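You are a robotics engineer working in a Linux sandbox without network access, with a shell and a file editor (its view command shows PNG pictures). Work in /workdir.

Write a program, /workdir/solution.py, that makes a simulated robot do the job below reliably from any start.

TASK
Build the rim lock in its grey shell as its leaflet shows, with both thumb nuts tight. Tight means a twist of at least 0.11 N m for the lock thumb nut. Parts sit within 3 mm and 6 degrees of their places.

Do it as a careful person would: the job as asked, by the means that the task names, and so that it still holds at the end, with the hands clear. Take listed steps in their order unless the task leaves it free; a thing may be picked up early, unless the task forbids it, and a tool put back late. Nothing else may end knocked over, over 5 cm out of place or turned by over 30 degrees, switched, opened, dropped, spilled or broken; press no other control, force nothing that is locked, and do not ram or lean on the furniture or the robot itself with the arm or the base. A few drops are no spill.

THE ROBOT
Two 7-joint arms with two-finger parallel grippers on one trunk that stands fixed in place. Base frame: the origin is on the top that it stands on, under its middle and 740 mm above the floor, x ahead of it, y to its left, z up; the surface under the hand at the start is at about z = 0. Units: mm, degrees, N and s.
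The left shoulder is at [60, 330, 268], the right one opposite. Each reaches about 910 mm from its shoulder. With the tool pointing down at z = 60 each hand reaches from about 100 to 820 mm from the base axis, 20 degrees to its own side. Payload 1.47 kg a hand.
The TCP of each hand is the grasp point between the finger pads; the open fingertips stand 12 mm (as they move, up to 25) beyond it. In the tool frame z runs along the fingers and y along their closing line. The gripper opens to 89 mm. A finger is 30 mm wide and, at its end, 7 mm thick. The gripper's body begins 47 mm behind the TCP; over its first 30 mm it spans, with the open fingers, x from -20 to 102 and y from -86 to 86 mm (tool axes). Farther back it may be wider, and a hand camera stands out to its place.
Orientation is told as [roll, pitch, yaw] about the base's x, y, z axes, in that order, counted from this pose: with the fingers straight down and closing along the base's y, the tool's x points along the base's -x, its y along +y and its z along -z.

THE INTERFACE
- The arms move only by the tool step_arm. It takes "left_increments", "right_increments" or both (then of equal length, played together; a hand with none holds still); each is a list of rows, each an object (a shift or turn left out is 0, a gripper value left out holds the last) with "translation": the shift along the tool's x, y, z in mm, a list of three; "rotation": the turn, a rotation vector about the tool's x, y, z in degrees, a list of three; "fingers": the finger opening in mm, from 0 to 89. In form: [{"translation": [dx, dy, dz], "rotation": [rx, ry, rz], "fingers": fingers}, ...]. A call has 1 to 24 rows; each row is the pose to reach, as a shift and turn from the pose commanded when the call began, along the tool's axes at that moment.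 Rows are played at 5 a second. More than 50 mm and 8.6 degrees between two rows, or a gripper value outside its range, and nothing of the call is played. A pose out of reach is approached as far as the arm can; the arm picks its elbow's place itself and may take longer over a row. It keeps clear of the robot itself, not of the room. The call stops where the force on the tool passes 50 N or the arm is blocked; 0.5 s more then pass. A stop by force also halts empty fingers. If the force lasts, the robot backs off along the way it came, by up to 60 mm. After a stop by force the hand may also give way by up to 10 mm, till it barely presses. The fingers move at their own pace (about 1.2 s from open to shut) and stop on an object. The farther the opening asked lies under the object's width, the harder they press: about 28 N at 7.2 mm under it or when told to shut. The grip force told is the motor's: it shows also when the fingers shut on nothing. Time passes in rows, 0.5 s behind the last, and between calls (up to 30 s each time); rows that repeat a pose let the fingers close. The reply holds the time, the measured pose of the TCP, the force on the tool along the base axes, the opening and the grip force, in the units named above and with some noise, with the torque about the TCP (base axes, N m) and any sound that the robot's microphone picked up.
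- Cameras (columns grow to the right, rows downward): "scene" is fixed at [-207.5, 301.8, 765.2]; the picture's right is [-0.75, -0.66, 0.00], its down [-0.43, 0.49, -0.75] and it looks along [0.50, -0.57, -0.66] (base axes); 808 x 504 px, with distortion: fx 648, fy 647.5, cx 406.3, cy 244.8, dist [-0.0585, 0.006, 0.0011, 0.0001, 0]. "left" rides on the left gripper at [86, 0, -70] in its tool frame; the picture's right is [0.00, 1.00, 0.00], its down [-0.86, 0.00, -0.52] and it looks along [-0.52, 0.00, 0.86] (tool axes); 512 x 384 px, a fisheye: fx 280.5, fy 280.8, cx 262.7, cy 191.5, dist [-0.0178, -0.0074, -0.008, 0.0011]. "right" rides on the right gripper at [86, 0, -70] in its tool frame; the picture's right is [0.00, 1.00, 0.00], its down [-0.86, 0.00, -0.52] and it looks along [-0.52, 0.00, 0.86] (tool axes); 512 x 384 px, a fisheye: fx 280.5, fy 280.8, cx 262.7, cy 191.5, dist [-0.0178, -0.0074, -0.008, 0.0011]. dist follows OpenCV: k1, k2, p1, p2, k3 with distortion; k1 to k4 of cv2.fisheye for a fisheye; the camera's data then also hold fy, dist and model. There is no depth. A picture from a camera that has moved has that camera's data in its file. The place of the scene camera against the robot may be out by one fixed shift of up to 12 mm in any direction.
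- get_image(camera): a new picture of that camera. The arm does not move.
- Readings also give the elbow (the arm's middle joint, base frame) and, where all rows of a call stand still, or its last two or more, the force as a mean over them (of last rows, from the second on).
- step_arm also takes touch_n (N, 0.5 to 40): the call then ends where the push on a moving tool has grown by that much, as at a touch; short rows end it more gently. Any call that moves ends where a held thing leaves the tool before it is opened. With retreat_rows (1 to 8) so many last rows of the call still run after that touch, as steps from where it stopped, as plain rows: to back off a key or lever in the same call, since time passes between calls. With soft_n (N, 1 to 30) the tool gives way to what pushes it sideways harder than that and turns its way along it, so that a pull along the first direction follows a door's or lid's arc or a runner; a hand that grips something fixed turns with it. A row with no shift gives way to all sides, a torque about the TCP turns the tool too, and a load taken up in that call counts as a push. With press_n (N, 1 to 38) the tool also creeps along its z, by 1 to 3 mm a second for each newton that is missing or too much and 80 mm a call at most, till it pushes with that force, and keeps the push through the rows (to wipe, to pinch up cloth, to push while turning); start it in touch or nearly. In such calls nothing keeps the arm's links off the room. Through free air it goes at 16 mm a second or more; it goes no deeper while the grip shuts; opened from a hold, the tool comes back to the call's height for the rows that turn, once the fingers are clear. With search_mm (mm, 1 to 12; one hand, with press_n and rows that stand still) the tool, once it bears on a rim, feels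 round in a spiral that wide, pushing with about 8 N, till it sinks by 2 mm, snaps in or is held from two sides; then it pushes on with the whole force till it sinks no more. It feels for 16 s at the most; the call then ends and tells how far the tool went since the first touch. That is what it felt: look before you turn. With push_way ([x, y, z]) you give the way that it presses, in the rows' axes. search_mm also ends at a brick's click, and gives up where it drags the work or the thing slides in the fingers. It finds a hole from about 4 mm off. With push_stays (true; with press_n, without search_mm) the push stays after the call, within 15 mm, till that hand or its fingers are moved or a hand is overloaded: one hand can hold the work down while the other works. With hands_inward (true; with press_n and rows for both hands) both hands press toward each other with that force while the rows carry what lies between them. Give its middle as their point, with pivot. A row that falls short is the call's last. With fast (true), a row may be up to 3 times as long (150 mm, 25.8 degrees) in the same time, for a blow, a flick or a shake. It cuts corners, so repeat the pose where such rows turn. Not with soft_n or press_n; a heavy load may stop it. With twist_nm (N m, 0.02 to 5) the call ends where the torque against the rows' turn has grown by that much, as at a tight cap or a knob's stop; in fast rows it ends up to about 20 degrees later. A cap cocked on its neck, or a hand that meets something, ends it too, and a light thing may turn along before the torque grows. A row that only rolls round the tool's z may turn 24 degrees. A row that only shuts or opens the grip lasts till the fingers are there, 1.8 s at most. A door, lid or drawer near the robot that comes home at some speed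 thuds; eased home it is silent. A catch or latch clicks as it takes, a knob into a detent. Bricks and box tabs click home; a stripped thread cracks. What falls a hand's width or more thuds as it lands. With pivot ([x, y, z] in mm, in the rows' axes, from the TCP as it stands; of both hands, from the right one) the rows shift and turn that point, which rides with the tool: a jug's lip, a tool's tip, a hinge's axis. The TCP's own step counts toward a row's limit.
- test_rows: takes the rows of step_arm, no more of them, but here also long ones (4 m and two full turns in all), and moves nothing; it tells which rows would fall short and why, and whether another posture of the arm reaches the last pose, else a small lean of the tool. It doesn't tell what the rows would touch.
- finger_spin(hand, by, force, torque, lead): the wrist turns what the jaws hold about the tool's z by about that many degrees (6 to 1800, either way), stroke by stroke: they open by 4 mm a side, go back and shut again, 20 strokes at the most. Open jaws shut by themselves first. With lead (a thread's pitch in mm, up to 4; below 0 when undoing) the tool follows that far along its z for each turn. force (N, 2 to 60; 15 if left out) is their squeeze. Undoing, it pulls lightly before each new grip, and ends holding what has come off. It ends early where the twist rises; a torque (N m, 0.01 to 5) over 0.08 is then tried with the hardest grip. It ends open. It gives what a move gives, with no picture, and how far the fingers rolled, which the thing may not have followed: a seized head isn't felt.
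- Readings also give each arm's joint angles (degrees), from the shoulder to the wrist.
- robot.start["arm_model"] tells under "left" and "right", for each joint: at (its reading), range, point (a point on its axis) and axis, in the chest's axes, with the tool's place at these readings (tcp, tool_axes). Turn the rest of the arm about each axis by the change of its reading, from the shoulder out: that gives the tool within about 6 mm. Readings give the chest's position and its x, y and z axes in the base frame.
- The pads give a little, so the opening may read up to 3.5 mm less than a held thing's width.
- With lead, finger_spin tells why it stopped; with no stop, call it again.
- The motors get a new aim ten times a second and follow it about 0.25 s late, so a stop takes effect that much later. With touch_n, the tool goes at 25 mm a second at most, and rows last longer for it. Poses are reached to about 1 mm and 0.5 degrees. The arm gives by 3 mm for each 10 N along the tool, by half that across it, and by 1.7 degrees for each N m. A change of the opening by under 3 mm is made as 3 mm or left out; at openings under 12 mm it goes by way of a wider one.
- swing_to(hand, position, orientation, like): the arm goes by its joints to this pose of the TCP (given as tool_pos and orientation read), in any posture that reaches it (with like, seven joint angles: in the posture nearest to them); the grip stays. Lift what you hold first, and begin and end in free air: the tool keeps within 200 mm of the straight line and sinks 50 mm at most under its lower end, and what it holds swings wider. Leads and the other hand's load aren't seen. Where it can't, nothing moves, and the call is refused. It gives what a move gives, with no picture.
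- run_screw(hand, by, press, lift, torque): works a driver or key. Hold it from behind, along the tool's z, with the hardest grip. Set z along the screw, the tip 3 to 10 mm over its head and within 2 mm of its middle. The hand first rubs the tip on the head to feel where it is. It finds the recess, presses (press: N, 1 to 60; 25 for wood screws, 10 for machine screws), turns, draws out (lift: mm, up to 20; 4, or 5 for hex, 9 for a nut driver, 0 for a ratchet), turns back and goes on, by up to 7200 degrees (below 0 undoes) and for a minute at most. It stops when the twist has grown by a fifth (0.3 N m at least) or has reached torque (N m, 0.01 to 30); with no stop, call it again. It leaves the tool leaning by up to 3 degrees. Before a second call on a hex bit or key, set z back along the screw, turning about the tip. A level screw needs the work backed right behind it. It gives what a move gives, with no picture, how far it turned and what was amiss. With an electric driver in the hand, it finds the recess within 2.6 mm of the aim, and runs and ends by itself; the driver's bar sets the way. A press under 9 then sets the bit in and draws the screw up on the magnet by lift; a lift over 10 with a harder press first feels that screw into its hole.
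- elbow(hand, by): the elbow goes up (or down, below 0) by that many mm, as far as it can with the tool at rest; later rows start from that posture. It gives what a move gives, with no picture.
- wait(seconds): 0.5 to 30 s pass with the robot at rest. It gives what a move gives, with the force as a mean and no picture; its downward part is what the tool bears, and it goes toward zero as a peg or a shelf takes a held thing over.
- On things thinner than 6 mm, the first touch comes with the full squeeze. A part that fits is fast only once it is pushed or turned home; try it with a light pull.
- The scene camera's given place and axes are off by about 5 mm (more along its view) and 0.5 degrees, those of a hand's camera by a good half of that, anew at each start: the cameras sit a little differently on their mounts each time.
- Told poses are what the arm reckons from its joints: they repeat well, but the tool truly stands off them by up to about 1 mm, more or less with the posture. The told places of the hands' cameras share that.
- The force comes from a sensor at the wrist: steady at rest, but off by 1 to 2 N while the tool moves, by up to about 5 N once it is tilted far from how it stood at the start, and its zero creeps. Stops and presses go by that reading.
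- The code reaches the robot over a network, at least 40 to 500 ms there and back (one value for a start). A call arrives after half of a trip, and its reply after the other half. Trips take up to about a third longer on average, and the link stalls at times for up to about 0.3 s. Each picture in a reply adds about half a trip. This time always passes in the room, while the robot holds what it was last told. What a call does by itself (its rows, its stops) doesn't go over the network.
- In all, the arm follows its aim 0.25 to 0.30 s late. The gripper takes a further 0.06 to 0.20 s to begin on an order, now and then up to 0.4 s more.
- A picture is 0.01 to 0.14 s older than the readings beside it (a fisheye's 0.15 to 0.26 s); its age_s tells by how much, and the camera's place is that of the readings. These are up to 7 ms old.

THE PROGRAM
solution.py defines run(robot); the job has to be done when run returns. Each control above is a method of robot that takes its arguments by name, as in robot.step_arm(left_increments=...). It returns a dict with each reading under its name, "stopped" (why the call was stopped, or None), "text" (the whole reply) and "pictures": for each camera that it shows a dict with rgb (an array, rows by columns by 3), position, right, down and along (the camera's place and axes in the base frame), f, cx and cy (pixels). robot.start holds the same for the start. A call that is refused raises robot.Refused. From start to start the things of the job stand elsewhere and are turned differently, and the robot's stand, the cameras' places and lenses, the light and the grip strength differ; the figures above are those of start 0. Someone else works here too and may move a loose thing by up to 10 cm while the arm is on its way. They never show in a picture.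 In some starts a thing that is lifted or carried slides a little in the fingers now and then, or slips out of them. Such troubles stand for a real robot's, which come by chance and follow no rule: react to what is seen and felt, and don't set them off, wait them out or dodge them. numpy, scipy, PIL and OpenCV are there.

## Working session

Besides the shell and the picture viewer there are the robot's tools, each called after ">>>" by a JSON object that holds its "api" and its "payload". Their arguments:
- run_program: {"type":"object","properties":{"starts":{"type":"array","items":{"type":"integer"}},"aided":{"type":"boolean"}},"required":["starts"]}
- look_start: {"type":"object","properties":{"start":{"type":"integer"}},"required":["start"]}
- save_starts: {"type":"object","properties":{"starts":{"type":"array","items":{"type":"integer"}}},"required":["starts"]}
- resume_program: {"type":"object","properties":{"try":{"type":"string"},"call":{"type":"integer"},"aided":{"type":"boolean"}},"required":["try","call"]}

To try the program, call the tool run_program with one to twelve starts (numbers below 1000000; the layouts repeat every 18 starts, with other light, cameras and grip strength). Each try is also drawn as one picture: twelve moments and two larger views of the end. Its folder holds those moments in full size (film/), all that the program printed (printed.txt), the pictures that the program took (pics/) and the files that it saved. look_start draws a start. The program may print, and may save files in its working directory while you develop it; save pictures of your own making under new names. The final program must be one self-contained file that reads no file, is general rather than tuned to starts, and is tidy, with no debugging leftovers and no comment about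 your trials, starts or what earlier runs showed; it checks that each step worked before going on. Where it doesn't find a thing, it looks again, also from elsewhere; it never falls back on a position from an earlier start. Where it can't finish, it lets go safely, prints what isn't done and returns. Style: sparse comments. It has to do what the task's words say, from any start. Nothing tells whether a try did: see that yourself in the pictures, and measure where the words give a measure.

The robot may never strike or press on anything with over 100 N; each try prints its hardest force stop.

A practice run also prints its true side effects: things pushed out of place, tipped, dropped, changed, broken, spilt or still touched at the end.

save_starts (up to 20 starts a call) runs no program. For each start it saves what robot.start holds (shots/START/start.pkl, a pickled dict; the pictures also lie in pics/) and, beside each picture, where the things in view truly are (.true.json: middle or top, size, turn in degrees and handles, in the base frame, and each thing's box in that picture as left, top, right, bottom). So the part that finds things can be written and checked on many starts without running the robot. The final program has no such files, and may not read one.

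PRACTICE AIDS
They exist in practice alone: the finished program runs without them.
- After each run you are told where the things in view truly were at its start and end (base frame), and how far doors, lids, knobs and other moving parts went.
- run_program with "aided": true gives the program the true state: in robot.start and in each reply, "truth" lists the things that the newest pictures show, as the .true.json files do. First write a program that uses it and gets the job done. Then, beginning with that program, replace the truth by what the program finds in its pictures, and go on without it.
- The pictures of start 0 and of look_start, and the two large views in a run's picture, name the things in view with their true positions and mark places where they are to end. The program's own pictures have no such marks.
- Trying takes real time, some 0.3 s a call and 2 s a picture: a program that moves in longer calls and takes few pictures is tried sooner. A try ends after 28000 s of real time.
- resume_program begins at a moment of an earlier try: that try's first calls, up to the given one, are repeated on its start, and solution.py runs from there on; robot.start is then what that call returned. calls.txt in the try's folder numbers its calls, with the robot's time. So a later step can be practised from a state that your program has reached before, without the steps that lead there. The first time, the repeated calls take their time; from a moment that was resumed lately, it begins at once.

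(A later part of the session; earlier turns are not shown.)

```bash
cd /workdir; cat src/g_find.py src/f_bench.py
```

```text
# ---------------------------------------------------------------- finding the parts

BENCH = (-60, -860), (800, 300)
SURE, LIKELY = 1.25, 1.0


class Finder(Bench):
    """Looks the bench over and finds the things on it."""

    enough = SURE

    def polar(self, arm, azimuth, radius, z, lean):
        return frame(arm.base + heading(azimuth) * radius + UP * z, tool(azimuth + 180, lean))

    def withdraw(self, arm):
        """Takes the hand straight up and away from the trunk."""
        arm.line(raised(arm.aim, max(0, 370 - arm.aim[2, 3])), step=45, rest=0)
        if arm is self.arm and bearing(arm.aim[:3, 3] - arm.base) > 50 and arm.aim[2, 3] > 300:
            arm.line(moved(arm.aim, (arm.base + heading(40) * 380 - arm.aim[:3, 3]) * (1, 1, 0)), step=45, rest=0)

    def make_room(self):
        self.withdraw(self.idle)
        self.withdraw(self.arm)
        T = self.polar(self.idle, 45, 330, 420, 0)
        self.idle.swing(T, self.idle.posture(T))

    def survey(self, offset=0):
        """New views of the whole bench from high above."""
        places = [(a, 250, 320, 12) for a in (-75, -30, 15, 60)] + [(a, 470, 320, 22) for a in (65, 35, 5, -25, -55)]
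        views = []
        self.withdraw(self.arm)
        for azimuth, *rest in places:
            T = self.polar(self.arm, azimuth + offset, *rest)
            if self.arm.aim[2, 3] < 300:
                views += self.views_from([T])
            elif self.hop(T, self.arm.posture(T)):
                views.append(self.arm.look())
        if len(views) < 5:
            raise Trouble("the bench can't be looked over")
        self.views, self.tint = views, table_tint(views)

    def sweep(self):
        """New views of the whole bench from as low as is safe."""
        views = []
        for k, (radius, step) in enumerate(((170, 45), (330, 27), (490, 19), (640, 15))):
            for azimuth in np.arange(-100, 85, step)[::(-1) ** k]:
                point = self.arm.base + heading(azimuth) * radius
                if np.all((point[:2] > BENCH[0]) & (point[:2] < BENCH[1])):
                    views += self.view_of(point, 230, 25, 0)
        return views

    def find_shell(self):
        shape = self.shell.shape
        found = Chart(self.views, self.tint, *BENCH, 20, 4, self.posts).matches(shape, [flat(0, 0, 22, a) for a in range(0, 360, 6)], 1)
        if not found or found[0][0] < 0.55:
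            return False
        poses = [fit(shape, found[0][1] @ flat(0, 0, 0, a), self.views, (9, 9, 0, 0, 0, 5), reaches=(7, 5, 3, 2)) for a in (0, 180)]
        self.shell.pose = max(poses, key=lambda T: self.merit(shape, T, self.views, (), ()))
        return True

    def paper_chart(self, known):
        chart = Chart(self.views, self.tint, (-200, -900), (900, 640), 2, 4, known)
        chart.layers[PAPER] = ramp(cv2.blur(chart.layers[PAPER], (11, 11)), 0.03, 0.2) * ramp(chart.layers[BARE], 0.8, 0.4)
        return chart

    def find_leaflets(self):
        """The nearest leaflet is fitted with its slope; any other big sheet counts as a block of its height."""
        shape, known = leaflet_shape(), self.posts + [self.shell.cloud]
        self.tall = []
        for score, T in self.paper_chart(known).matches(shape, [flat(0, 0, 0, a) for a in range(0, 360, 3)], 1):
            if score > 0.5:
                self.tall.append(apply(fit(shape, T, self.views, (8, 8, 0, 0, 0, 3), reaches=(9, 7, 5, 3, 2)), leaflet_skin()))
        chart = self.paper_chart(known + self.tall)
        rest = chart.points[::3, ::3][ndimage.binary_opening(chart.layers[PAPER] > 0.6, np.ones((13, 13)))[::3, ::3]]
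        self.blocks = np.vstack([rest + UP * z for z in range(10, 275, 22)])

    def measure_shell(self):
        """Views the shell from all round and feels its floor, which also tells how the camera sits on the hand."""
        arm, shell = self.arm, self.shell
        centre, points, views = shell.pose[:3, 3] + UP * 10, self.obstacles(), []
        out = bearing(centre - arm.base) + 180
        for spin, pitch, roll in ((-100, 0, 0), (-100, 25, 0), (-55, -10, 0), (0, -15, 0), (0, 15, 0), (0, 5, 20), (0, 5, -20),
                                  (50, 10, 0), (100, -15, 0), (100, 25, 0), (100, 0, 0)):
            T = viewing(centre, tool(out + spin, pitch, roll), 185, 25)
            if arm.posture(T) is not None and self.is_free(T, points, 15, 85):
                views += self.views_from([T])
        shell.pose = calibrate(shell.shape, shell.pose, views, 3)
        T = min((shell.pose @ frame((50, 0, reach_of_tips(0)), tool(a)) for a in range(0, 360, 90)), key=lambda T: gap(arm.aim, T)[1] +
                500 * (not self.can_work_at(T)))
        arm.grip(0, 1)
        self.travel(raised(T, 60))
        if arm.feel(raised(T, 7), 4) or arm.feel(raised(T, -6)):
            miss = arm.pose[2, 3] - T[2, 3]
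            note("floor", miss, arm.mount)  # DEBUG
            if abs(miss) < 3:
                shell.pose = calibrate(shell.shape, raised(shell.pose, miss), views, 0, (3, 2, 1.5, 1.5))
        self.move(raised(T, 60), fingers=89)
        self.table = shell.pose[2, 3] - 22
        note("calibrated", len(views), arm.mount, shell.pose[:3, 3], yaw_of(shell.pose), agreement(shell.shape, shell.pose, views))  # DEBUG

    def merit(self, shape, T, views, others, known):
        """How well colours and edges in the views bear out the shape at T: about 1.7 for a true fit."""
        scores, weights = np.array([likeness(shape, T, view, self.tint, known) for view in views]).T
        edges = agreement(shape, T, views, others)[0]
        return scores @ weights / (weights.sum() + 10) + edges + 1.5 * max(edges - 0.6, 0)

    def refine(self, part, T, views, reaches=(6, 4, 3, 2, 1.5, 1.5)):
        tilt = part.tilts
        return fit(part.shape, T, views, (4, 4, 0.3 + tilt, tilt, tilt, 8 * (part.period > 90)), self.things(part), reaches, axes=frame(T[:3, 3]))

    def read_spindle(self, knob, view):
        """Adds the view's votes on how the knob's square spindle is turned, and turns the knob's pose to the winner."""
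        spindle, head = spindle_shape(0.7), Shape().tube(0, 0, 11.7, 31, 45).tube(0, 0, 24, 51, 71)
        shifts = np.mgrid[-3:4, -3:4].reshape(2, -1)
        for k in range(len(self.votes)):
            _, P, uv, normals = view.edges(spindle, knob.pose @ flat(0, 0, 0, 2 * k), [(head, knob.pose)])
            if len(P):
                strength, weight = np.sqrt(view.slopes(uv, normals, 3)[1].clip(0, 30)), 1 + 5 * (apply(inv(knob.pose), P)[:, 2] < 0.1)
                self.votes[k] += (weight @ np.take_along_axis(strength, np.round(normals @ shifts + 6).astype(int), 1)).max() / (weight.sum() + 10)
        k = (ndimage.gaussian_filter1d(self.votes, 1.5, mode="wrap").argmax() + 22) % 45 - 22
        knob.pose, self.votes = knob.pose @ flat(0, 0, 0, 2 * k), np.roll(self.votes, -k)
        note("    spindle", 2 * k, truth_error(self, knob))  # DEBUG

    def search(self, part, views, low, high, cell, known, count=5):
        """The likeliest places of the part in this area, as (merit, pose), best first."""
        found, others = [], self.things(part)
        for rest in part.rests:
            chart = Chart(views, self.tint, low, high, rest[2, 3] + part.face, cell * (1 + (part.length > 140)), known)
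            step = min(30, int(700 / part.length))
            for _, T in chart.matches(part.shape, [flat(0, 0, self.table, a) @ rest for a in range(0, part.period, step)], count):
                if count > 5 and any(merit > 1.3 for merit, _ in found):
                    break
                point = T[:3, 3] + UP * part.face
                near = [view for view in views if view.shows(view.pixels(point))]
                near = sorted(near, key=lambda view: np.linalg.norm(view.eye - point))[:4]
                if near:
                    poses = [self.refine(part, frame(T[:3, 3], turn(UP * a) @ T[:3, :3]), near) for a in part.doubts]
                    merit, T = max(((self.merit(part.shape, P, near, others, known), P) for P in poses), key=lambda pair: pair[0])
                    found.append((merit - self.oddness(part, T) * (np.linalg.norm(point - self.shell.middle) < 200), T))
        return sorted(found, key=lambda pair: -pair[0])

    def clouds(self, *but):
        return self.posts + self.tall + [part.cloud for part in self.located(*but)]

    def spot_parts(self):
        """Rough places for all parts, the plainest first."""
        for part in sorted(self.parts, key=lambda part: -part.length * (1 + 2 * part.is_knob)):
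            if not part.seated:
                found = self.search(part, self.views, *BENCH, 2, self.clouds(part), 16)
                part.pose = found[0][1] if found and found[0][0] > 0.9 else None
        note("spotted", [part.name for part in self.parts if part.pose is None], "missing")  # DEBUG

    def inspect(self, point, low=False, spins=(70, -70), views=()):
        """Adds close views of a point from several sides."""
        side, views = np.sign(wrist_turn(self.arm.base, self.arm.aim) + 1e-6), list(views)
        for spin in spins:
            avoid = [view for view in views if view.news is None]
            views += low and self.view_of(point - UP * 15, 195, 42, side * spin, avoid) or self.view_of(point, 170, 25, side * spin, avoid)
        return views

    def portraits(self):
        """Views of the shell, from the same places each time, with what has changed since it was last in order."""
        if not self.stands:
            views = []
            for spin in (130, 45, -45, -130):
                views += self.view_of(self.shell.middle, 215, 25, spin, views)
            self.stands = [view.hand for view in views]
        views = list(self.views_from(self.stands[::1 if wrist_turn(self.arm.base, self.arm.aim) > 0 else -1]))
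        for view, old in itertools.product(views, self.record):
            if gap(view.hand, old.hand)[0] < 4:
                view.compare(old)
        return views

    def recognise(self, part, views, point):
        """Looks for the part in close views of a point."""
        known = self.clouds(part, *(other for other in self.parts if not other.seated and other.pose is not None and
                                    np.linalg.norm(other.middle - point) < 25))
        found = self.search(part, views, point[:2] - 130, point[:2] + 130, 1.5, known)
        note("  recognise", [(m, *T[:3, 3]) for m, T in found[:2]])  # DEBUG
        others = self.things(part)
        found = [(merit + 0.12 + novelty(apply(T, part.skin), views, others), T) for merit, T in found if merit > LIKELY]
        if part.fallen or not found or found[0][0] < 1.4:
            if len(views) < 3:
                views[:] = self.inspect(point, spins=(130, 0, -130), views=views)
            found.append(self.hunt(part, views, point))
            note("  hunt", int(100 * found[-1][0]), apply(found[-1][1], part.centre), yaw_of(found[-1][1]), tilt_of(found[-1][1]), true_list(part))  # DEBUG
        found = [(merit - np.linalg.norm(apply(T, part.centre) - point) / 1000, T) for merit, T in found
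                 if merit > (self.enough if part.fallen or tilt_of(T) < 10 else SURE)]
        part.pose = max(found, key=lambda pair: pair[0])[1] if found else None
        if found and part.is_lever:
            self.tell_side(part, views)
        return bool(found)

    def tell_side(self, lever, views):
        """Only its gates show which way up a lever lies."""
        others, about = self.things(lever), lever.pose @ frame(lever.centre)
        poses = [about @ twist([0, 0, 0, a, 0, 0]) @ frame(-lever.centre) for a in (0, 180)]
        marks = [agreement(lever.shape, fit(lever.shape, T, views, (2, 2, 1, 0.5, 0.5, 3), others, (3, 2, 1.5, 1.5)), views, others)[0] for T in poses]
        lever.pose = poses[np.argmax(marks + 0.004 * np.sign([T[2, 2] for T in poses]))]
        note("  side", tilt_of(lever.pose), 100 * abs(marks[0] - marks[1]))  # DEBUG

    def oddness(self, part, T):
        """How unlikely a pose is for being sunk into the shell or what is in it, or for resting on nothing."""
        skin = apply(raised(T, 0.3), part.fine_skin)
        fixed = [other.thing for other in self.located(part) if other.seated or other is self.shell]
        sunk = np.min([skin[:, 2] + 1 - self.table] + [shape.depth(apply(inv(P), skin)) for shape, P in fixed], 0)
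        odd = 8 * np.mean(sunk < -0.9)
        if np.all(np.abs(apply(inv(self.shell.pose), skin)[:, :2]) < (100, 75)):
            feet = skin[sunk < max(sunk.min(), 0) + 1.3, :2] - apply(T, part.weight)[:2]
            overhang = -(feet @ np.array([heading(a)[:2] for a in AROUND]).T).max(0).min()
            odd += max(sunk.min() - 2, 0) / 4 + 0.3 * ramp(overhang, 1, 8)
        return odd

    def hunt(self, part, views, point):
        """The part's likeliest pose near a point, however it lies, as (merit, pose)."""
        near = [other for other in self.located(part) if np.linalg.norm(other.middle - point) < 280]
        others, about = [other.thing for other in near], frame(part.weight)

        def rated(T):
            for reaches in ((6, 4, 3), (3, 2, 1.5, 1.5)):
                T = part.tidied(fit(part.shape, T, views, (3, 3, 3, 8, 8, 8 * (part.period > 90)), others, reaches, T @ about))
            likely = 0.07 * np.sign(T[2, 2] + 0.2) - self.oddness(part, T)
            return self.merit(part.shape, T, views, others, ()) + novelty(apply(T, part.skin), views, others) + likely, T

        seeds = Volume(part, views, self.tint, point, self.table, near).poses(part) + [T for T in [part.pose] if T is not None]
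        found = sorted(map(rated, seeds), key=lambda pair: pair[0])[-2:]
        found += [rated(T @ about @ frame(R=turn(180 * axis)) @ inv(about)) for _, T in found for axis in np.eye(3)]
        return max(found, key=lambda pair: pair[0])

    def guesses(self, part):
        """Places where the part may be, with ever more effort."""
        if part.pose is not None:
            yield part.middle
        if part.fallen:
            yield apply(self.shell.pose, (0, 0, 10))
        self.survey(10)
        self.spot_parts()
        if part.pose is not None:
            yield part.middle
        views = self.sweep()
        for merit, T in self.search(part, views, *BENCH, 2, self.posts + self.tall + [self.shell.cloud], 24)[:5]:
            if merit > 0.45:
                yield apply(T, part.centre)

    def find(self, part):
        """Fixes the part's pose from close by. Returns the views that show it."""
        last = part.pose
        for point in self.guesses(part):
            views = self.portraits() if part.fallen and np.linalg.norm(point - self.shell.middle) < 170 else []
            for again in (False, True):
                views = self.inspect(point, part.is_knob, views=[view for view in views if view.news is not None])
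                if not views or not self.recognise(part, views, point):
                    break
                if again or np.linalg.norm((part.middle - point)[:2]) < 40:
                    self.votes = np.zeros(45)
                    for view in views if part.is_knob and tilt_of(part.pose) < 20 else ():
                        self.read_spindle(part, view)
                    return views
                point = part.middle
        part.pose = last
        raise Missing(f"the {part.name} is not to be found")

    def clutter(self, views, low, high, *but):
        """A chart's points at table height and which of them hold something unknown."""
        chart = Chart(self.views + views, self.tint, low, high, 1, 3, self.posts + [part.cloud for part in self.located(*but)])
        taken = ndimage.binary_erosion(ndimage.binary_opening(chart.seen & (chart.layers[BARE] < 0.4), np.ones((3, 3))))
        return chart, taken


# ---------------------------------------------------------------- the bench and the ways across it

def column(x, y, radius, top):
    return np.array([(*p, z) for p in circle(x, y, radius, 40) for z in np.arange(0, top, 10)])


def room_for(T, width, points):
    """The hand's distance from the nearest of the points, up to about 15 mm."""
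    q = apply(inv(T), points)
    reach = np.where(q[:, 2] > -20, 30, 125)
    q = q[(np.abs(q[:, 0]) < reach) & (np.abs(q[:, 1]) < width / 2 + reach * 0.4 + 20) & (q[:, 2] < 38) & (q[:, 2] > -315)]
    return min(hand_shape(round(width)).depth(q).min(), 15.0) if len(q) else 15.0


def lowest(T, width, first=0):
    """The height of the hand's lowest corner, counting its solids from this one on."""
    return apply(T, np.vstack(hand_shape(round(width)).corners[first:]))[:, 2].min()


def backed(T, distance):
    return T @ frame((0, 0, -distance))


class Bench:
    """What is known of the things on the bench, and safe moves of the working arm among them."""

    def __init__(self, robot):
        self.link = Link(robot)
        self.arm, self.idle = Arm(self.link, "right"), Arm(self.link, "left")
        self.parts = kit()
        self.shell = Part("shell", shell_shape(), 0)
        self.posts = [np.vstack([column(0, 0, 58, 25), column(0, 0, 45, 420)])] + [column(*arm.base[:2], 66, 300) for arm in (self.arm, self.idle)]
        self.tall, self.blocks, self.views, self.tint = [], np.zeros((0, 3)), [], None
        self.held, self.inside, self.table = None, None, 0.0
        self.stands, self.record = [], []
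        self.named = {part.name: part for part in self.parts}

    def located(self, *but):
        return [part for part in (self.shell, *self.parts) if part.pose is not None and part is not self.held and part not in but]

    def things(self, *but):
        return [part.thing for part in self.located(*but)]

    def is_in_shell(self, part):
        return np.all(np.abs(apply(inv(self.shell.pose), part.middle)[:2]) < (85, 60))

    def obstacles(self, *but):
        return np.vstack([points[points[:, 2] < top] for points, top in zip(self.posts, (420, 150, 300))] + self.tall +
                         [self.blocks] + [apply(part.pose, part.skin) for part in self.located(*but)])

    def is_free(self, T, points, margin, floor=0.0):
        """Whether the hand, with what it holds, keeps this far from the points and stays above floor."""
        if lowest(T, self.arm.width) < floor or room_for(T, self.arm.width, points) < margin:
            return False
        if self.held is None:
            return True
        pose = T @ self.inside
        q = apply(inv(pose), points)
        q = q[np.linalg.norm(q, axis=1) < 150]
        return apply(pose, self.held.shape.vertices)[:, 2].min() > floor and (not len(q) or self.held.shape.depth(q).min() > margin)

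    def can_work_at(self, T):
        return self.arm.posture(T, 0, 22) is not None and self.arm.posture(backed(T, 45), 3, 22) is not None

    def is_by_column(self, T):
        return np.linalg.norm(T[:2, 3] - self.arm.base[:2]) < 170

    def clears_body(self, T, opening):
        """Asks the robot about poses close to the arm's own column."""
        if not self.is_by_column(T):
            return True
        text = self.link.robot.test_rows(**{f"{self.arm.name}_increments": self.arm.rows([backed(T, 45), backed(T, -4)], opening)})["text"]
        note("    test", text[:200])  # DEBUG
        return "no clear posture" not in text

    def swing_is_free(self, q0, q1, points):
        steps = int(np.abs(q1 - q0)[:6].max() / 2.5 + abs(q1[6] - q0[6]) / 15) + 2
        return all(self.is_free(self.arm.forward(q0 + (q1 - q0) * k / steps)[0], points, 9, 50) for k in range(1, steps))

    def stations(self, poses):
        return [(T, q) for T, q in ((T, self.arm.posture(T)) for T in poses) if q is not None]

    def shaft(self, T):
        """Poses behind T along the fingers, or straight above it where they lean far."""
        way = T[:3, 2] / T[2, 2] if T[2, 2] < -0.7 else UP
        return self.stations(moved(T, way * (z - T[2, 3])) for z in (110, 150) if z > T[2, 3] + 10)

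    def heights(self, T):
        """Upright poses high above T, or as near that as the trunk allows."""
        base, spin = self.arm.base, wrist_turn(self.arm.base, T)
        azimuth, radius = bearing(T[:3, 3] - base), np.linalg.norm(T[:2, 3] - base[:2])
        return self.stations(frame(base + heading(a) * np.clip(radius, 240, 560 - z / 2) + UP * z, tool(a + 180 + spin))
                             for z in (200, 330) for a in {azimuth, min(azimuth, 50)})

    def travel(self, T):
        """Takes the hand to T, a pose in free air, by the lowest way that is clear."""
        arm, points = self.arm, self.obstacles()
        distance, angle = gap(arm.aim, T)
        if distance < 40 and angle < 12:
            return self.move(T)
        starts, ends, points = [(arm.aim, arm.joints)] + self.shaft(arm.aim), self.stations([T]), points[points[:, 2] > 25][::2]
        if not ends:
            raise NoWay("out of reach")
        here, there = self.heights(arm.aim), self.heights(T)
        is_clear = functools.cache(lambda q0, q1: self.swing_is_free(np.array(q0), np.array(q1), points))
        middles = [()] + [(high,) for high in here + there] + list(itertools.product(here, there))
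        routes = [(start, *middle, end) for start in starts for middle in middles for end in ends + self.shaft(T)]
        for route in sorted(routes, key=lambda route: sum(pose[2, 3] for pose, _ in route)):
            if all(is_clear(tuple(a[1]), tuple(b[1])) for a, b in itertools.pairwise(route)):
                if route[0] is not starts[0]:
                    self.move(route[0][0], rest=0)
                for pose, q in route[1:]:
                    if not self.hop(pose, q):
                        raise NoWay("the arm can't swing that way")
                return self.move(T) if gap(arm.aim, T)[0] > 1 else None
        raise NoWay("no clear way")

    def carry(self, q):
        """Follows the way of a swing at a slow pace."""
        arm, q0 = self.arm, self.arm.joints
        coarse = [arm.forward(q0 + (q - q0) * s)[0] for s in np.linspace(0, 1, 9)]
        n = int(8 * max(max(distance / 18, angle / 6) for distance, angle in itertools.starmap(gap, itertools.pairwise(coarse)))) + 1
        error = untwist(inv(coarse[0]) @ arm.aim)
        if arm.play([arm.forward(q0 + (q - q0) * s)[0] @ twist(error * (1 - s)) for s in np.linspace(0, 1, n + 1)[1:]]):
            raise Trouble("stopped on the way")
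        note("  carried", n, arm.joints - q)  # DEBUG

    def hop(self, T, q):
        if self.held:
            self.carry(q)
        try:
            if self.arm.swing(T, q):
                raise Trouble("stopped on the way")
        except NoWay:
            return False
        return True

    def move(self, T, rest=1, **options):
        if self.arm.line(T, rest=rest, **options):
            raise Trouble("stopped on the way")

    def views_from(self, poses):
        """Views from those of the poses that the hand can get to."""
        for T in poses:
            try:
                self.travel(T)
            except NoWay:
                continue
            yield self.arm.look()

    def viewpoints(self, point, distance, slant, spin, avoid=()):
        """Reachable poses that show the point from well clear of everything, best first; spin is the wrist turn wanted."""
        out, points = bearing(point - self.arm.base), self.obstacles()
        shifts = [np.zeros(3)] + [heading(out + a) * 55 for a in (180, 90, -90, 0)]
        options = itertools.product((0, 45, -45, 90, -90, 130, -130), (0, 15, -15, -30), shifts)
        for turned, lean, shift in sorted(options, key=lambda o: abs(o[0] - spin) + 3 * abs(o[1]) + 1.5 * np.linalg.norm(o[2])):
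            T = viewing(point + shift, turn(heading(out + 90) * -lean) @ tool(out + 180 + turned), distance, slant)
            eye = apply(T, CAMERA[:3, 3])
            if all(np.linalg.norm(view.eye - eye) > 45 for view in avoid) and self.arm.posture(T) is not None and self.is_free(T, points, 15, 60):
                yield T

    def view_of(self, *arguments):
        """A list of one view from the best viewpoint that the hand can get to, or of none."""
        return list(itertools.islice(self.views_from(itertools.islice(self.viewpoints(*arguments), 12)), 1))
```

```bash
cd /workdir; cat dev/lib.py dev/s2.py dev/s3.py dev/hooks.py; ls runs | tail -8; ls runs/028_start53; head -c 2500 runs/028_start53/notes.txt
```

```text
import glob,pickle,json,sys,time
for _f in sorted(glob.glob('/workdir/src/*.py')): exec(compile(open(_f).read(),_f,'exec'))
from geo import save,tile,grid
np.set_printoptions(precision=2,suppress=True,linewidth=160)
def raw_log(run):
    f=open((glob.glob(f'/workdir/runs/{run}/log.pkl') or glob.glob(f'/workdir/runs/{run}*/log.pkl'))[0],'rb'); L=[]
    while True:
        try: x=pickle.load(f)
        except (EOFError,pickle.UnpicklingError): return L
        L+=x if isinstance(x,list) else [x]
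class Lazy(dict):
    def __missing__(l,k):
        l[k]=View(l['pic'],l['mounts'][l['hand']],frame(l['p'],l['R']),l['w']); return l[k]
def load(run,mounts=None):
    L=raw_log(run)
    mounts=mounts or {'left':np.zeros(6),'right':np.zeros(6)}
    return [Lazy(l,mounts=mounts) for l in L],mounts
def draw(view,things,z=3,crop=True,g=0.7,size=None,others=()):
    pts=[]
    for i,(s,T) in enumerate(things):
        _,P,uv,n=view.edges(s,T,[t for j,t in enumerate(things) if j!=i]+list(others)); pts.append(uv)
    allp=np.vstack(pts); h,w=view.rgb.shape[:2]
    x0,y0,x1,y1=0,0,w,h
    if crop and len(allp):
        x0,y0=np.maximum(allp.min(0)-12,0).astype(int); x1,y1=np.minimum(allp.max(0)+12,(w,h)).astype(int)
    if size: z=size/max(x1-x0,y1-y0)
    im=cv2.resize((255*(view.rgb[y0:y1,x0:x1]/255.)**g).astype(np.uint8),None,fx=z,fy=z,interpolation=cv2.INTER_CUBIC)
    cols=[(255,0,255),(0,255,255),(255,0,0),(0,255,0),(0,0,255),(255,255,0)]
    for i,uv in enumerate(pts):
        for u,v in (uv-(x0,y0)+0.5)*z-0.5: cv2.circle(im,(int(round(u)),int(round(v))),1,cols[i%6],-1)
    return im
def fitdims(make,prm,free,sets,reaches=(4,3,2,2,1.5,1.5),psig=(5,5,0.0,0,0,5)):
    """sets: list of [T, views]; per-view slack is free"""
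    prm=dict(prm); counts=[]; orig=Shape.count
    def rec(self,l): counts.append(orig(self,l)); return counts[-1]
    Shape.count=rec; make(**prm)
    def build(p):
        it=iter(counts); Shape.count=lambda self,l: next(it); s=make(**p); return s
    views=[v for _,vs in sets for v in vs]; nf=len(free); p0=dict(prm)
    sigma=np.r_[[3.]*nf,list(psig)*len(sets),([0.25]*3+[0.04]*3)*len(views)]
    for reach in reaches:
        s=build(prm); ds=[build({**prm,k:prm[k]+0.01}) for k in free]; rows=[];offs=[];ws=[]; i=0
        for j,(T,vs) in enumerate(sets):
            for v in vs:
                idx,P,uv,n=v.edges(s,T)
                if len(P):
                    off,st=v.nearest_edges(uv,n,reach); pull=v.pull(P,uv,n); J=np.zeros((len(P),len(sigma))); eye=apply(inv(T),v.eye)
                    for k,d in enumerate(ds):
                        e=d.edges(eye)[0]
                        if len(e)==len(s.edges(eye)[0]): J[:,k]=np.sum((apply(T,e[idx])-P)/0.01*pull,1)
                    J[:,nf+6*j:nf+6*j+6]=motion_rows(P,pull,T); o=nf+6*len(sets)+6*i; J[:,o:o+6]=-motion_rows(P,pull,v.pose)
                    rows.append(J);offs.append(off);ws.append(edge_weight(st))
                i+=1
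        state=np.r_[[prm[k]-p0[k] for k in free],np.zeros(6*len(sets)),np.concatenate([v.slack for v in views])]
        st=robust_step(np.vstack(rows),np.concatenate(offs),np.concatenate(ws),state,sigma,reach/2)
        for k,key in enumerate(free): prm[key]+=st[k]
        for j in range(len(sets)): sets[j][0]=sets[j][0]@twist(st[nf+6*j:nf+6*j+6])
        for i,v in enumerate(views): o=nf+6*len(sets)+6*i; v.slack+=st[o:o+6]
    Shape.count=orig
    print({k:round(float(prm[k]),2) for k in free})
    return prm
SHORT={'dead bolt':'dead bolt','brass lock lever':'brass lever','black lock lever':'black lever','copper lock lever':'copper lever','latch bolt':'latch','lock follower':'follower','latch spring':'spring','lock cover':'cover','door knob':'knob','lock thumb nut':'nut','rim lock leaflet':'leaflet'}
def high(n): return load(f'01[01]_start{n}/'[:-1]+'/..' if 0 else (f'010_start{n}' if n<9 else f'011_start{n}'))
def truths(L):
    th={}
    for l in L:
        tr=l['truth'] or []
        for t in (tr['things'] if isinstance(tr,dict) else tr):
            if t['name'] in SHORT and not any(u['name']==t['name'] and np.linalg.norm(np.subtract(u['centre'],t['centre']))<5 for u in th.values()): th[len(th)]=t
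    return [(SHORT[t['name']],t) for t in th.values()]
def note(*a): print(*a)
class FakeRobot:
    class Refused(Exception): pass
    def __init__(s,n): s.start=pickle.load(open(f'/workdir/shots/{n%18}/start.pkl','rb'))
import re
def recal(run):
    L,m=load(run)
    line=[l for l in open(f'/workdir/runs/{run}/notes.txt') if l.startswith('calibrated')][0]
    nums=[float(x) for x in re.findall(r'-?\d+\.?\d*',line)]; n=int(nums[0]); S0=flat(*nums[7:11])
    vs=[l['view'] for l in L[9:9+n]]
    S=calibrate(shell_shape(),S0,vs,0)
    return L,m,S
def true_of(l,name):
    tr=l['truth'] or []
    return [t for t in (tr['things'] if isinstance(tr,dict) else tr) if t['name']==name]
def revive(run,spot=True):
    """a Worker in the state after the first survey of this run"""
    global note
    L,m,S=recal(run); n=int(run.split('start')[1]); w=Worker(FakeRobot(n)); w.arm.mount=m['right']
    w.views=[l['view'] for l in L[:9]]; w.tint=table_tint(w.views); w.shell.pose=S; w.table=S[2,3]-22
    w.find_leaflets()
    if spot: w.spot_parts()
    return L,w
def set_arm(w,l):
    R=l['R']; a=Rotation.from_matrix(R@DOWN).as_euler('xyz',degrees=True)
    w.link.readings=dict(w.link.readings,**{'right_tool_pos':l['p'],'right_orientation':a,'right_gripper_width':l['w'],'right_joint angles':l['q']}); w.arm.aim=w.arm.pose
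def plan_map(pts,marks=(),s=0.5):
    im=np.full((int(1600*s),int(1100*s),3),255,np.uint8); f=lambda p:(int((p[0]+200)*s),int((700-p[1])*s))
    for p in pts[np.argsort(pts[:,2])]: cv2.circle(im,f(p),1,(int(min(p[2],255)),100,255-int(min(max(p[2],0),255))),-1)
    for p in marks: cv2.drawMarker(im,f(p),(0,160,0),0,10,2)
    return im
import sys; sys.path.insert(0,'/workdir/dev')
from lib import *
L=raw_log(sys.argv[1]); last={}
for i,l in enumerate(L):
    tr=l['truth'] or []
    for t in (tr['things'] if isinstance(tr,dict) else tr):
        if t['name']==sys.argv[2]:
            k=(tuple(t['centre']),t['yaw'],t['tilt'])
            if k!=last.get(0): print(i,'(last seen',last.get(1),')',l['tag'],l['t'],k,l['p'].round(),round(l['w']))
            last[0]=k; last[1]=i
import sys; sys.path.insert(0,'/workdir/dev')
from lib import *
ims=[]
for a in sys.argv[1:]:
    run,ids=a.split(':'); L=raw_log(run)
    for i in ids.split(','):
        l=L[int(i)]; ims.append(l['pic']['rgb']); print(run,i,l['t'],l['p'].round(),l['q'].round())
save('a',tile(ims,3))
import pickle, time
LOG=[]; TAG=['']; TRUTH={}
np.set_printoptions(precision=2,suppress=True,linewidth=200)
def _fmt(x):
    if isinstance(x,(float,np.floating)): return f'{x:.2f}'
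    if isinstance(x,(tuple,list,np.ndarray)): return '('+' '.join(_fmt(y) for y in x)+')'
    return str(x)
def note(*a):
    with open('notes.txt','a') as f: f.write(' '.join(_fmt(x) for x in a)+'\n')
_print=print
def print(*a): note('!!',*a); _print(*a)
def log_view(self,r):
    T=self.pose
    l=(dict(tag=TAG[0],hand=self.name,pic=r['pictures'][self.name],p=T[:3,3],R=T[:3,:3],w=self.width,q=self.joints,truth=r.get('truth'),mount=self.mount.copy(),t=self.link.readings['time_s']))
    with open('log.pkl','ab') as f: pickle.dump(l,f)
    if LOG: LOG[-1]=None
    LOG.append(l)
TRUE_NAME={'dead bolt':'dead bolt','brass lever':'brass lock lever','black lever':'black lock lever','copper lever':'copper lock lever','latch bolt':'latch bolt','follower':'lock follower','latch spring':'latch spring','cover':'lock cover','knob':'door knob','first thumb nut':'lock thumb nut','second thumb nut':'lock thumb nut'}
def true_things(l):
    tr=l['truth'] or []
    return tr['things'] if isinstance(tr,dict) else tr
def truth_error(b,part):
    c=[t for t in true_things(LOG[-1]) if t['name']==TRUE_NAME[part.name]]
    if not c: return ''
    t=min(c,key=lambda t:np.linalg.norm(t['centre']-part.middle))
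    return f"[#{len(LOG)-1} true {t['centre']} yaw {t['yaw']} tilt {t['tilt']} | est {part.middle.round(1)} {yaw_of(part.pose):.1f}]"
def truth_in_hand(b,pose):
    part=b.held; c=[t for t in true_things(LOG[-1]) if t['name']==TRUE_NAME[part.name]]
    if not c: return ''
    m=apply(pose,part.centre); t=min(c,key=lambda t:np.linalg.norm(t['centre']-m))
    return f"[#{len(LOG)-1} d {(t['centre']-m).round(1)} dyaw {wrap(t['yaw']-yaw_of(pose)):.0f} tilt {t['tilt']}/{tilt_of(pose):.1f}]"
def dump(): pass
def save_state(w,name):
    import os
    raw=lambda v:(dict(rgb=v.rgb,f=v.focal[0],fy=v.focal[1],cx=v.centre[0],cy=v.centre[1],dist=v.dist),v.hand,v.width)
    k=len([f for f in os.listdir('.') if f.startswith('state_')])
    st=dict(start={k:v for k,v in w.link.robot.start.items() if k!='pictures'},t=w.link.readings['time_s'],pose=w.arm.pose,name=name,mount=w.arm.mount,views=list(map(raw,w.views)),record=list(map(raw,w.record)),
        parts=[(p.pose,p.seated,p.fallen) for p in [w.shell]+w.parts],**{a:getattr(w,a) for a in ('tint','table','tall','blocks','stands','inside')},nlog=len(LOG))
    pickle.dump(st,open(f'state_{k}.pkl','wb')); note('STATE',k,name,st['t'],len(LOG))
def restore(st,robot):
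    class Proxy:
        start=st['start']
        def __getattr__(s,a): return getattr(robot,a)
    w=Worker(Proxy()); w.arm.mount=st['mount']
    for a in ('tint','table','tall','blocks','stands','inside'): setattr(w,a,st[a])
    for a in ('views','record'): setattr(w,a,[View(p,w.arm.mount,h,x) for p,h,x in st[a]])
    for p,(T,s,f) in zip([w.shell]+w.parts,st['parts']): p.pose,p.seated,p.fallen=T,s,f
    return w
STARTS=np.array([[428.4, -402.3, 333.4], [345.0, -308.5, 349.2], [368.3, -465.9, 318.1], [347.4, -478.7, 376.5], [380.8, -533.9, 349.9], [433.8, -330.1, 282.4], [68.4, -730.4, 310.8], [369.6, -450.5, 311.6], [379.2, -428.3, 310.5], [68.3, -730.4, 341.9], [348.4, -538.3, 328.5], [68.5, -730.3, 319.4], [374.4, -519.8, 295.0], [67.6, -730.4, 326.6], [68.4, -730.2, 299.6], [185.9, -710.1, 319.2], [399.6, -425.1, 367.0], [348.3, -470.0, 356.4]])
def layout(robot): return int(np.linalg.norm(STARTS-robot.start['right_tool_pos'],axis=1).argmin())
def true_list(part): return [(t['centre'],t['yaw'],t['tilt']) for t in true_things(LOG[-1]) if t['name']==TRUE_NAME[part.name]]
027_start50
027_start51
028_start52
028_start53
028_start54
028_start55
028_start56
028_start57
calls.txt
film
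film.png
log.pkl
notes.txt
pics
printed.txt
solution.py
floor -0.38 (1.26 3.10 2.88 -0.22 -0.04 0.19)
calibrated 11 (1.26 2.93 3.20 -0.22 -0.04 0.19) (349.14 -250.64 21.94) -89.99 (0.81 8709)
spotted () missing
== dead bolt 118.00 28
  recognise ((1.87 81.91 -164.83 0.40) (0.16 27.64 -286.26 -0.02))
    test every row is in reach
    test every row is in reach
    test every row is in reach
  plan pinch 15.00 cost 17.48 span 27.60 opening 37.60 seat False
!! no clear way; trying again
  recognise ((1.91 81.98 -164.87 0.30) (0.17 26.09 -285.54 -0.05))
    test every row is in reach
    test every row is in reach
    test every row is in reach
  plan (0 -32 -15) 32.00 cost 32.54 span 47.88 opening 57.88 seat False
  pick 1.79 [#32 true [82.0, -164.0, 9.0] yaw 111.0 tilt 0 | est [  81.9 -164.7    8.6] 111.4]
  width 42.00
  gripped 0.56 [#33 d [ 0.6 -0.2  0.2] dyaw -1 tilt 1/0.0]
    in hand 0 0.23 0.23 (-0.90 0.20 -0.01 -0.06 0.00 0.15) False [#34 d [ 2.8  1.  -2.1] dyaw -6 tilt 5/0.1]
  STOP stopped in row 4 (right hand): the held thing left the tool; the commanded pose is now the measured one 23.11 0.22 (157.20 -189.30 130.30) 30.70 ()
!! stopped on the way; trying again
  recognise ((1.95 142.69 -159.97 -0.05) (0.38 170.69 -169.28 -0.06))
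  hunt 196 (142.48 -159.91 8.50) 100.45 0.00 (((143.00 -159.00 9.00) 100.00 0))
    test every row is in reach
    test every row is in reach
    test every row is in reach
  plan (0 -12 28) 12.00 cost 33.65 span 59.06 opening 69.06 seat False
  pick 1.72 [#40 true [143.0, -159.0, 9.0] yaw 100.0 tilt 0 | est [ 142.7 -159.8    8.2] 100.5]
  width 47.50
  gripped 0.01 [#41 d [16.9  6.9  0.5] dyaw -29 tilt 0/0.0]
!! the dead bolt has slipped out; trying again
  recognise ((1.64 152.34 -154.84 0.31) (0.42 194.70 -192.31 -0.04))
  hunt 177 (152.12 -154.43 8.78) 105.42 0.00 (((152.00 -154.00 9.00) 105.00 0))
  plan (0 -12 28) 12.00 cost 34.36 span 59.06 opening 69.06 seat False
  pick 1.68 [#48 true [152.0, -154.0, 9.0] yaw 105.0 tilt 0 | est [ 152.1 -154.4    8.8] 105.4]
  width 47.50
  gripped 0.28 [#49 d [0.4 0.3 0.2] dyaw -0 tilt 0/0.0]
    in hand 0 0.52 0.52 (-0.37 -0.22 0.02 -0.10 0.02 0.27) False [#50 d [0.4 0.4 0.4] dyaw -0 tilt 0/0.1]
  carried 41 (59.07 -0.32 -58.90 -0.19 -1.24 0.24 0.87)
  put down (227.86 -644.05) 0.00 0.70
  recognise ((1.88 227.91 -644.42 -0.04) (0.28 329.10 -575.35 -0.03))
  hunt 194 (228.17 -644.33 8.26) 20.21 0.00 (((228.00 -645.00 9.00) 20.00 0))
  plan (0 0 0) 0.00 cost 4.57 span 39.00 opening 49.00 seat True
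  pick 2.08 [#56 true [228.0, -645.0
```

```bash
cd /workdir; cat src/e_arm.py src/d_parts.py; grep -n "def hand_shape" -A32 src/c_view.py
```

```text
# ---------------------------------------------------------------- the arms

def wrist_turn(base, T):
    """The tool's turn away from the wrist's middle, at which the camera is on the side away from the shoulder."""
    axis = np.cross(UP, -T[:3, 2])
    upright = turn(-unit(axis) * np.degrees(np.arccos(np.clip(-T[2, 2], -1, 1)))) @ T[:3, :3]
    return wrap(bearing(upright[:, 0]) - bearing(T[:3, 3] - 150 * T[:3, 2] - base))


class Link:
    """The connection to the robot, with its newest readings."""

    def __init__(self, robot):
        self.robot, self.readings = robot, robot.start

    def call(self, name, **arguments):
        try:
            self.readings = getattr(self.robot, name)(**arguments)
        except self.robot.Refused as refusal:
            raise NoWay("the robot refuses the move") from refusal
        return self.readings


class Arm:
    """One arm: its kinematics, its moves and its camera. aim is the pose last commanded."""

    def __init__(self, link, name):
        self.link, self.name = link, name
        start = link.robot.start
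        model, chest = start["arm_model"][name], frame(start["chest position"], np.array(start["chest axes"]).T)
        self.zero, self.limits = np.array(model["at"]), np.array(model["range"])
        self.pivots, self.axes = apply(chest, model["point"]), unit(np.array(model["axis"]) @ chest[:3, :3].T)
        self.home = chest @ frame(model["tcp"], Rotation.from_matrix(np.array(model["tool_axes"]).T).as_matrix())
        self.base = self.pivots[0] * (1, 1, 0)
        self.sense = np.sign(self.axes[0, 2])
        self.mount = np.zeros(6)
        self.aim = self.pose

    def read(self, key):
        return self.link.readings[f"{self.name}_{key}"]

    @property
    def pose(self):
        roll, pitch, yaw = self.read("orientation")
        return frame(self.read("tool_pos"), tool(yaw, pitch, roll))

    @property
    def width(self):
        return self.read("gripper_width")

    @property
    def joints(self):
        return np.array(self.read("joint angles"))

    @property
    def force(self):
        return np.array(self.link.readings.get(f"{self.name}_mean force", self.read("ft_force")))

    def forward(self, q):
        """The tool's pose at these joint angles, with the joints' places and axes."""
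        T, pivots, axes = np.eye(4), [], []
        for R, pivot, axis in zip(turn(self.axes * (q - self.zero)[:, None]), self.pivots, self.axes):
            pivots.append(apply(T, pivot))
            axes.append(T[:3, :3] @ axis)
            T = T @ frame(pivot - R @ pivot, R)
        return T @ self.home, np.array(pivots), np.array(axes)

    def posture(self, T, fold=2.5, roll=16):
        """Joint angles for this pose with the elbow up and every joint off its end, or None."""
        azimuth = bearing(T[:3, 3] - 150 * T[:3, 2] - self.base)
        q = np.array([azimuth * self.sense, 0, 0, 125, 0, 55, -wrist_turn(self.base, T) * self.sense])
        free = [0, 1, 3, 4, 5, 6]
        for _ in range(40):
            at, pivots, axes = self.forward(q)
            error = np.r_[T[:3, 3] - at[:3, 3], 4 * turn_vector(T[:3, :3] @ at[:3, :3].T)]
            if np.abs(error).max() < 0.2:
                low, high = (self.limits + [[10, -10], [8, -8], [0, 0], [42, -fold], [95, -95], [108, -20], [roll, -roll]]).T
                return q if np.all((low < q) & (q < high)) else None
            J = np.vstack([np.radians(np.cross(axes, at[:3, 3] - pivots)).T, 4 * axes.T])[:, free]
            step = np.linalg.solve(J.T @ J + 0.02 * np.eye(6), J.T @ error)
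            q[free] += step * min(1, 25 / np.abs(step).max())
        return None

    def rows(self, poses, fingers=None):
        rows = []
        for T in poses:
            step = untwist(inv(self.aim) @ T)
            rows.append({"translation": step[:3].tolist(), "rotation": step[3:].tolist()})
            if fingers is not None:
                rows[-1]["fingers"] = float(np.clip(fingers, 0, 89))
        return rows

    def play(self, poses, fingers=None, **options):
        """Moves through the poses. Returns why it was stopped, if it was."""
        for k in range(0, len(poses), 24):
            part = poses[k:k + 24]
            reply = self.link.call("step_arm", **{f"{self.name}_increments": self.rows(part, fingers)}, **options)
            distance, angle = gap(self.pose, part[-1])
            if (reply["stopped"] and "changed by" not in reply["stopped"]) or "thud" in reply["text"] or (not reply["stopped"] and (distance > 12 or angle > 3)): note("  STOP", reply["stopped"], distance, angle, self.pose[:3, 3], self.width, [l for l in reply["text"].split("\n") if "sound" in l or "thud" in l])  # DEBUG
            if reply["stopped"] or distance > 12 or angle > 3 or "press_n" in options:
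                self.aim = self.pose
                return reply["stopped"] or ("fell short" if "press_n" not in options else None)
            self.aim = part[-1]
        return None

    def path(self, T, step):
        shift, spin = T[:3, 3] - self.aim[:3, 3], turn_vector(inv(self.aim) @ T)
        n = int(np.ceil(max(np.linalg.norm(shift) / step, np.linalg.norm(spin) / 7, 1e-3)))
        return [frame(self.aim[:3, 3] + shift * k / n, self.aim[:3, :3] @ turn(spin * k / n)) for k in range(1, n + 1)]

    def line(self, T, fingers=None, step=25, rest=1, **options):
        return self.play(self.path(T, step) + [T] * rest, fingers, **options)

    def toward(self, T):
        """The aim that puts the tool at T, given how far it stands off its aim now."""
        return T @ inv(self.pose) @ self.aim

    def settle(self, T):
        for _ in range(3):
            distance, angle = gap(self.pose, T)
            if (distance < 0.2 and angle < 0.25) or self.line(self.toward(T), step=3, touch_n=8):
                break

    def feel(self, T, step=2.0, force=3.0):
        """Goes gently to T. True if it touched something on the way."""
        return bool(self.line(self.toward(T), step=step, touch_n=force))

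    def grip(self, width, rows=2):
        self.play([self.aim] * rows, width)

    def swing(self, T, q):
        angles = Rotation.from_matrix(T[:3, :3] @ DOWN).as_euler("xyz", degrees=True)
        reply = self.link.call("swing_to", hand=self.name, position=T[:3, 3].tolist(), orientation=angles.tolist(), like=q.tolist())
        if reply["stopped"]: note("  SWING STOP", reply["stopped"], self.pose[:3, 3], self.width, [l for l in reply["text"].split("\n") if "sound" in l or "thud" in l])  # DEBUG
        self.aim = self.pose if reply["stopped"] or gap(self.pose, T)[0] > 4 else T
        return reply["stopped"]

    def look(self):
        self.link.call("wait", seconds=0.5)
        reply = self.link.robot.get_image(camera=self.name)
        log_view(self, reply)  # DEBUG
        return View(reply["pictures"][self.name], self.mount, self.pose, self.width)


def viewing(point, R, distance, slant=31.0):
    """The tool pose, turned as R, whose camera has the point at this distance, slant degrees off the tool's z."""
    ray = np.array([-np.sin(np.radians(slant)), 0, np.cos(np.radians(slant))])
    return frame(point - R @ (CAMERA[:3, 3] + ray * distance), R)


# ---------------------------------------------------------------- the kit
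# The shell's frame: origin in the middle of its floor, x away from the faceplate, y towards the latch.

STUDS = ((-40.1, 3.0), (58.1, -28.0))


def shell_shape():
    shape = Shape(WOOD, 3).box(-100, 100, -75, 75, -21.5, -5)
    for x, side in itertools.product((-48, 48), (1, -1)):
        shape.solid(rect(x - 14, x + 14, *sorted((side * 56, side * 70))), -5, 5)
    shape.painted(GREY).solid(rect(-78, 78, -56, 56), -5, 0).solid(rect(75.1, 78, -56, 56), 0, 20)
    for side in (1, -1):
        shape.solid(rect(-75, 78, *sorted((side * 53.1, side * 56))), 0, 20)
        shape.line((78, side * 56, -5), (78, side * 56, 20)).line((-28, side * 56, -5), (28, side * 56, -5))
        shape.line((side * 78, -56, -5), (side * 78, 56, -5))
        shape.box(-21.7, -12.3, *sorted((33.1 + side * 4.6, 33.1 + side * 7.4)), 0, 5.5, False)
        shape.box(44.5, 75, *sorted((33.1 + side * 5.7, 33.1 + side * 8.5)), 0, 5.5, False)
    for x, y in ((78, 56), (75.1, 53.1)):
        shape.line((-75, -y, 20), (x, -y, 20)).line((x, -y, 20), (x, y, 20)).line((-75, y, 20), (x, y, 20))
    shape.ring(12, 4, 12.7, 5).ring(12, 4, 10.05, 5).tube(16, -28, 2.1, 0, 18, ends=(False, True))
    for x, y in STUDS:
        shape.tube(x, y, 4.3, 0, 20, ends=(True, False)).tube(x, y, 2.8, 20, 31, ends=(False, False))
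    for y0, y1 in ((-56, -42.8), (-13.2, 23.2), (42.9, 56)):
        shape.painted(BRASS).box(-78, -75.1, y0, y1, -2, 20, False)
    return shape


def leaflet_shape():
    """The sheet leans back on its stand; the frame lies in the middle of its lower edge."""
    shape = Shape(PAPER, 8).patch(rect(-231, 231, -20, 60), 0, BARE).patch(rect(-213, 213, -2, 188), 1, None)
    shape.patch(rect(-211, 211, 0, 60), 2, PAPER)
    for a, b in itertools.pairwise([(-211, 0, 0), (211, 0, 0), (211, 148, 268), (-211, 148, 268), (-211, 0, 0)]):
        shape.line(a, b)
    return shape


def leaflet_skin():
    face = [(x, 0.55 * z - 2, z) for x in np.linspace(-213, 213, 43) for z in np.linspace(0, 272, 32)]
    ends = [(x, y, z) for x in (-213, 213) for z in np.linspace(0, 272, 28) for y in np.arange(0.55 * z, 195, 10)]
    return np.array(face + ends + [(x, 195, z) for x in np.linspace(-213, 213, 29) for z in np.linspace(0, 272, 19)])


def dead_bolt_shape():
    shape = Shape(BRASS).box(-53.3, -14.9, -13.8, 13.8, 0, 16.5).box(-14.9, 53.6, -12.1, 12.1, 0, 2.9)
    return shape.ring(46.6, 0, 3.2, 2.9).painted(None).tube(4.8, -0.3, 2, 2.9, 16.5)


def lever_shape(colour, outer, inner):
    shape = Shape(colour).prism(rounded(-33.15, 33.15, -12.1, 12.1, 5.2), 0, 3)
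    for hole, z in itertools.product((circle(23.1, 0, 3.3, 12), rect(-23.9, -14.25, *outer), rect(-4.7, 2.7, *inner)), (3.01, -0.01)):
        shape.outline(hole, z).patch(hole, z, None)
    return shape


def latch_shape():
    shape = Shape(BRASS).prism([(-62.1, -8.9), (-32.3, -8.9), (-32.3, 8.9), (-50.4, 8.9)], 0, 16.5)
    return shape.box(-32.3, 61.9, -4.05, 4.05, 0.4, 11.7).box(54.1, 61.9, -16.9, -4.05, 0.4, 11.7)


def spring_shape():
    shape = Shape(RED, 1.5).box(-16.8, -13.2, -4.8, 4.8, 0, 9.6).box(13.2, 16.8, -4.8, 4.8, 0, 9.6)
    return shape.painted(None).solid(rect(-13.2, 13.2, -4.2, 4.2), 0.6, 9)


def follower_shape():
    body = rounded(-9.15, 9.15, -9.15, 9.15, 5)[:5] + circle(0, 0, 9.15, 20)[15:] + circle(0, 0, 9.15, 20)[:6] + rounded(-9.15, 9.15, -9.15, 9.15, 5)[15:]
    hole, arm = rect(-4.3, 4.3, -4.3, 4.3), rect(-2.7, 2.7, 8.5, 22.2)
    shape = Shape(GREY, 1.5).prism(body, 0, 19.7, False).outline(hole, 19.7).patch(hole, 19.71, DARK).solid(arm, 8, 16.3).outline(arm, 16.3)
    return shape.underside().outline(body, 0).outline(hole, 0).patch(hole, -0.01, DARK).outline(arm, 8)


def cover_shape():
    shape = Shape(GREY, 3).box(-78.2, 78.2, -56.2, 56.2, 0, 2.8, False)
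    for x, y in STUDS:
        shape.ring(x, y, 2.5, 2.8)
    shape.painted(BRASS).tube(12, 4, 16.1, 2.8, 16).ring(12, 4, 6.6, 16).patch(circle(12, 4, 6.6), 16.01, None)
    return shape.underside().outline(rect(-78.2, 78.2, -56.2, 56.2), 0).ring(12, 4, 6.6, 0)


def nut_shape():
    shape = Shape(BRASS, 1.5).tube(0, 0, 9.65, 4.8, 14).solid(circle(0, 0, 6, 8), 0, 4.8)
    return shape.ring(0, 0, 2.2, 14).patch(circle(0, 0, 2.5), 14.01, DARK).underside().ring(0, 0, 2.2, 0).ring(0, 0, 6, 0)


def spindle_shape(step):
    return Shape(None, step).box(-3.9, 3.9, -3.9, 3.9, 0, 31.8)


def knob_shape():
    shape = spindle_shape(2.0).painted(BRASS).tube(0, 0, 10.7, 31.8, 45, ends=(True, False))
    return shape.tube(0, 0, 19.4, 51.4, 60.8, 23.4).tube(0, 0, 23.4, 60.8, 71, 20.1, (False, True)).solid(circle(0, 0, 12, 8), 71, 75)


9:def hand_shape(width):
10-    """The hand at this opening: fingers, their ribs and their linkages; then body, wrist, camera and bracket."""
11-    tip, shape = reach_of_tips(width), Shape()
12-    for inner, outer, x, z0, z1 in ((0, 7, 14.3, 43, 0), (6, 14.4, 12, 43, 7.8), (0, 20, 16, 78, 42), (18, 44, 16, 105, 54)):
13-        for side in (1, -1):
14-            y0, y1 = sorted((side * (width / 2 + inner), side * (width / 2 + outer)))
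15-            shape.painted(PADS if z0 < 50 else None).solid(rect(-x, x, y0, y1), tip - z0, tip - z1)
16-    shape.solid(rect(-36, 36, -56, 56), -150, -51).solid(circle(0, 0, 54, 8), -300, -150)
17-    return shape.solid(rect(72, 110, -16, 16), -105, -62).solid(rect(30, 100, -12, 12), -145, -88)
18-
19-
20-CAMERA = frame((86, 0, -70), turn([0, -31.1, 0]) @ turn([0, 0, 90]))
21-
22-
23-class View:
24-    """A picture from a hand's camera. mount is the camera's error on its bracket, shared by all its pictures."""
25-
26-    def __init__(self, picture, mount, hand, width):
27-        self.rgb = picture["rgb"]
28-        self.image = cv2.GaussianBlur(self.rgb.astype(np.float32), (0, 0), 0.6)
29-        self.told = hand @ CAMERA
30-        self.focal = np.array([picture["f"], picture["fy"]])
31-        self.centre = np.array([picture["cx"], picture["cy"]])
32-        self.dist = np.array(picture["dist"], float)
33-        self.mount, self.hand, self.width = mount, hand, width
34-        self.slack = np.zeros(6)
35-        self.clear = self.clear_pixels()
36-        self.colours = self.news = None
37-
38-    @property
39-    def pose(self):
40-        return self.told @ twist(self.mount + self.slack)
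41-
```

```bash
cd /workdir; python dev/s2.py 028_start53 "door knob" | head; python dev/s3.py 028_start53:40,41,48,49,50,51; grep -n "" runs/028_start53/calls.txt | sed -n 1,3p; cat runs/028_start53/printed.txt | tail -20
```

```text
0 (last seen None )  11.3 ((190.0, -143.0, 38.0), -24.0, 0) [ 124. -571.  320.] 89
50 (last seen 49 ) dead bolt 344.6 ((190.0, -142.0, 38.0), -24.0, 1) [ 168. -181.   83.] 48
51 (last seen 50 ) dead bolt 372.4 ((206.0, -123.0, 15.0), -44.0, 72) [ 216. -650.   92.] 89
028_start53 40 257.0 [ 157. -187.   80.] [ 51. -40.   2. 175.   5.  56.  11.]
028_start53 41 270.2 [ 150. -192.   37.] [ 52. -30.   2. 180.   6.  43.  11.]
028_start53 48 328.4 [ 169. -180.   81.] [ 53. -35.  -0. 173.   2.  55.   8.]
028_start53 49 341.1 [ 162. -186.   36.] [ 53. -26.  -0. 177.   3.  41.   7.]
028_start53 50 344.6 [ 168. -181.   83.] [ 52. -37.   0. 173.   2.  56.   7.]
028_start53 51 372.4 [ 216. -650.   92.] [-62.  -8.  -2. 151.  -1.  37. -92.]
1:1 1.2 s step_arm
2:2 2.3 s step_arm
3:3 5.7 s swing_to
no clear way; trying again
stopped on the way; trying again
the dead bolt has slipped out; trying again
stopped on the way; trying again
stopped on the way; trying again
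stopped on the way; trying again
Stopping: the knob is not to be found.
Not in place: knob.
```

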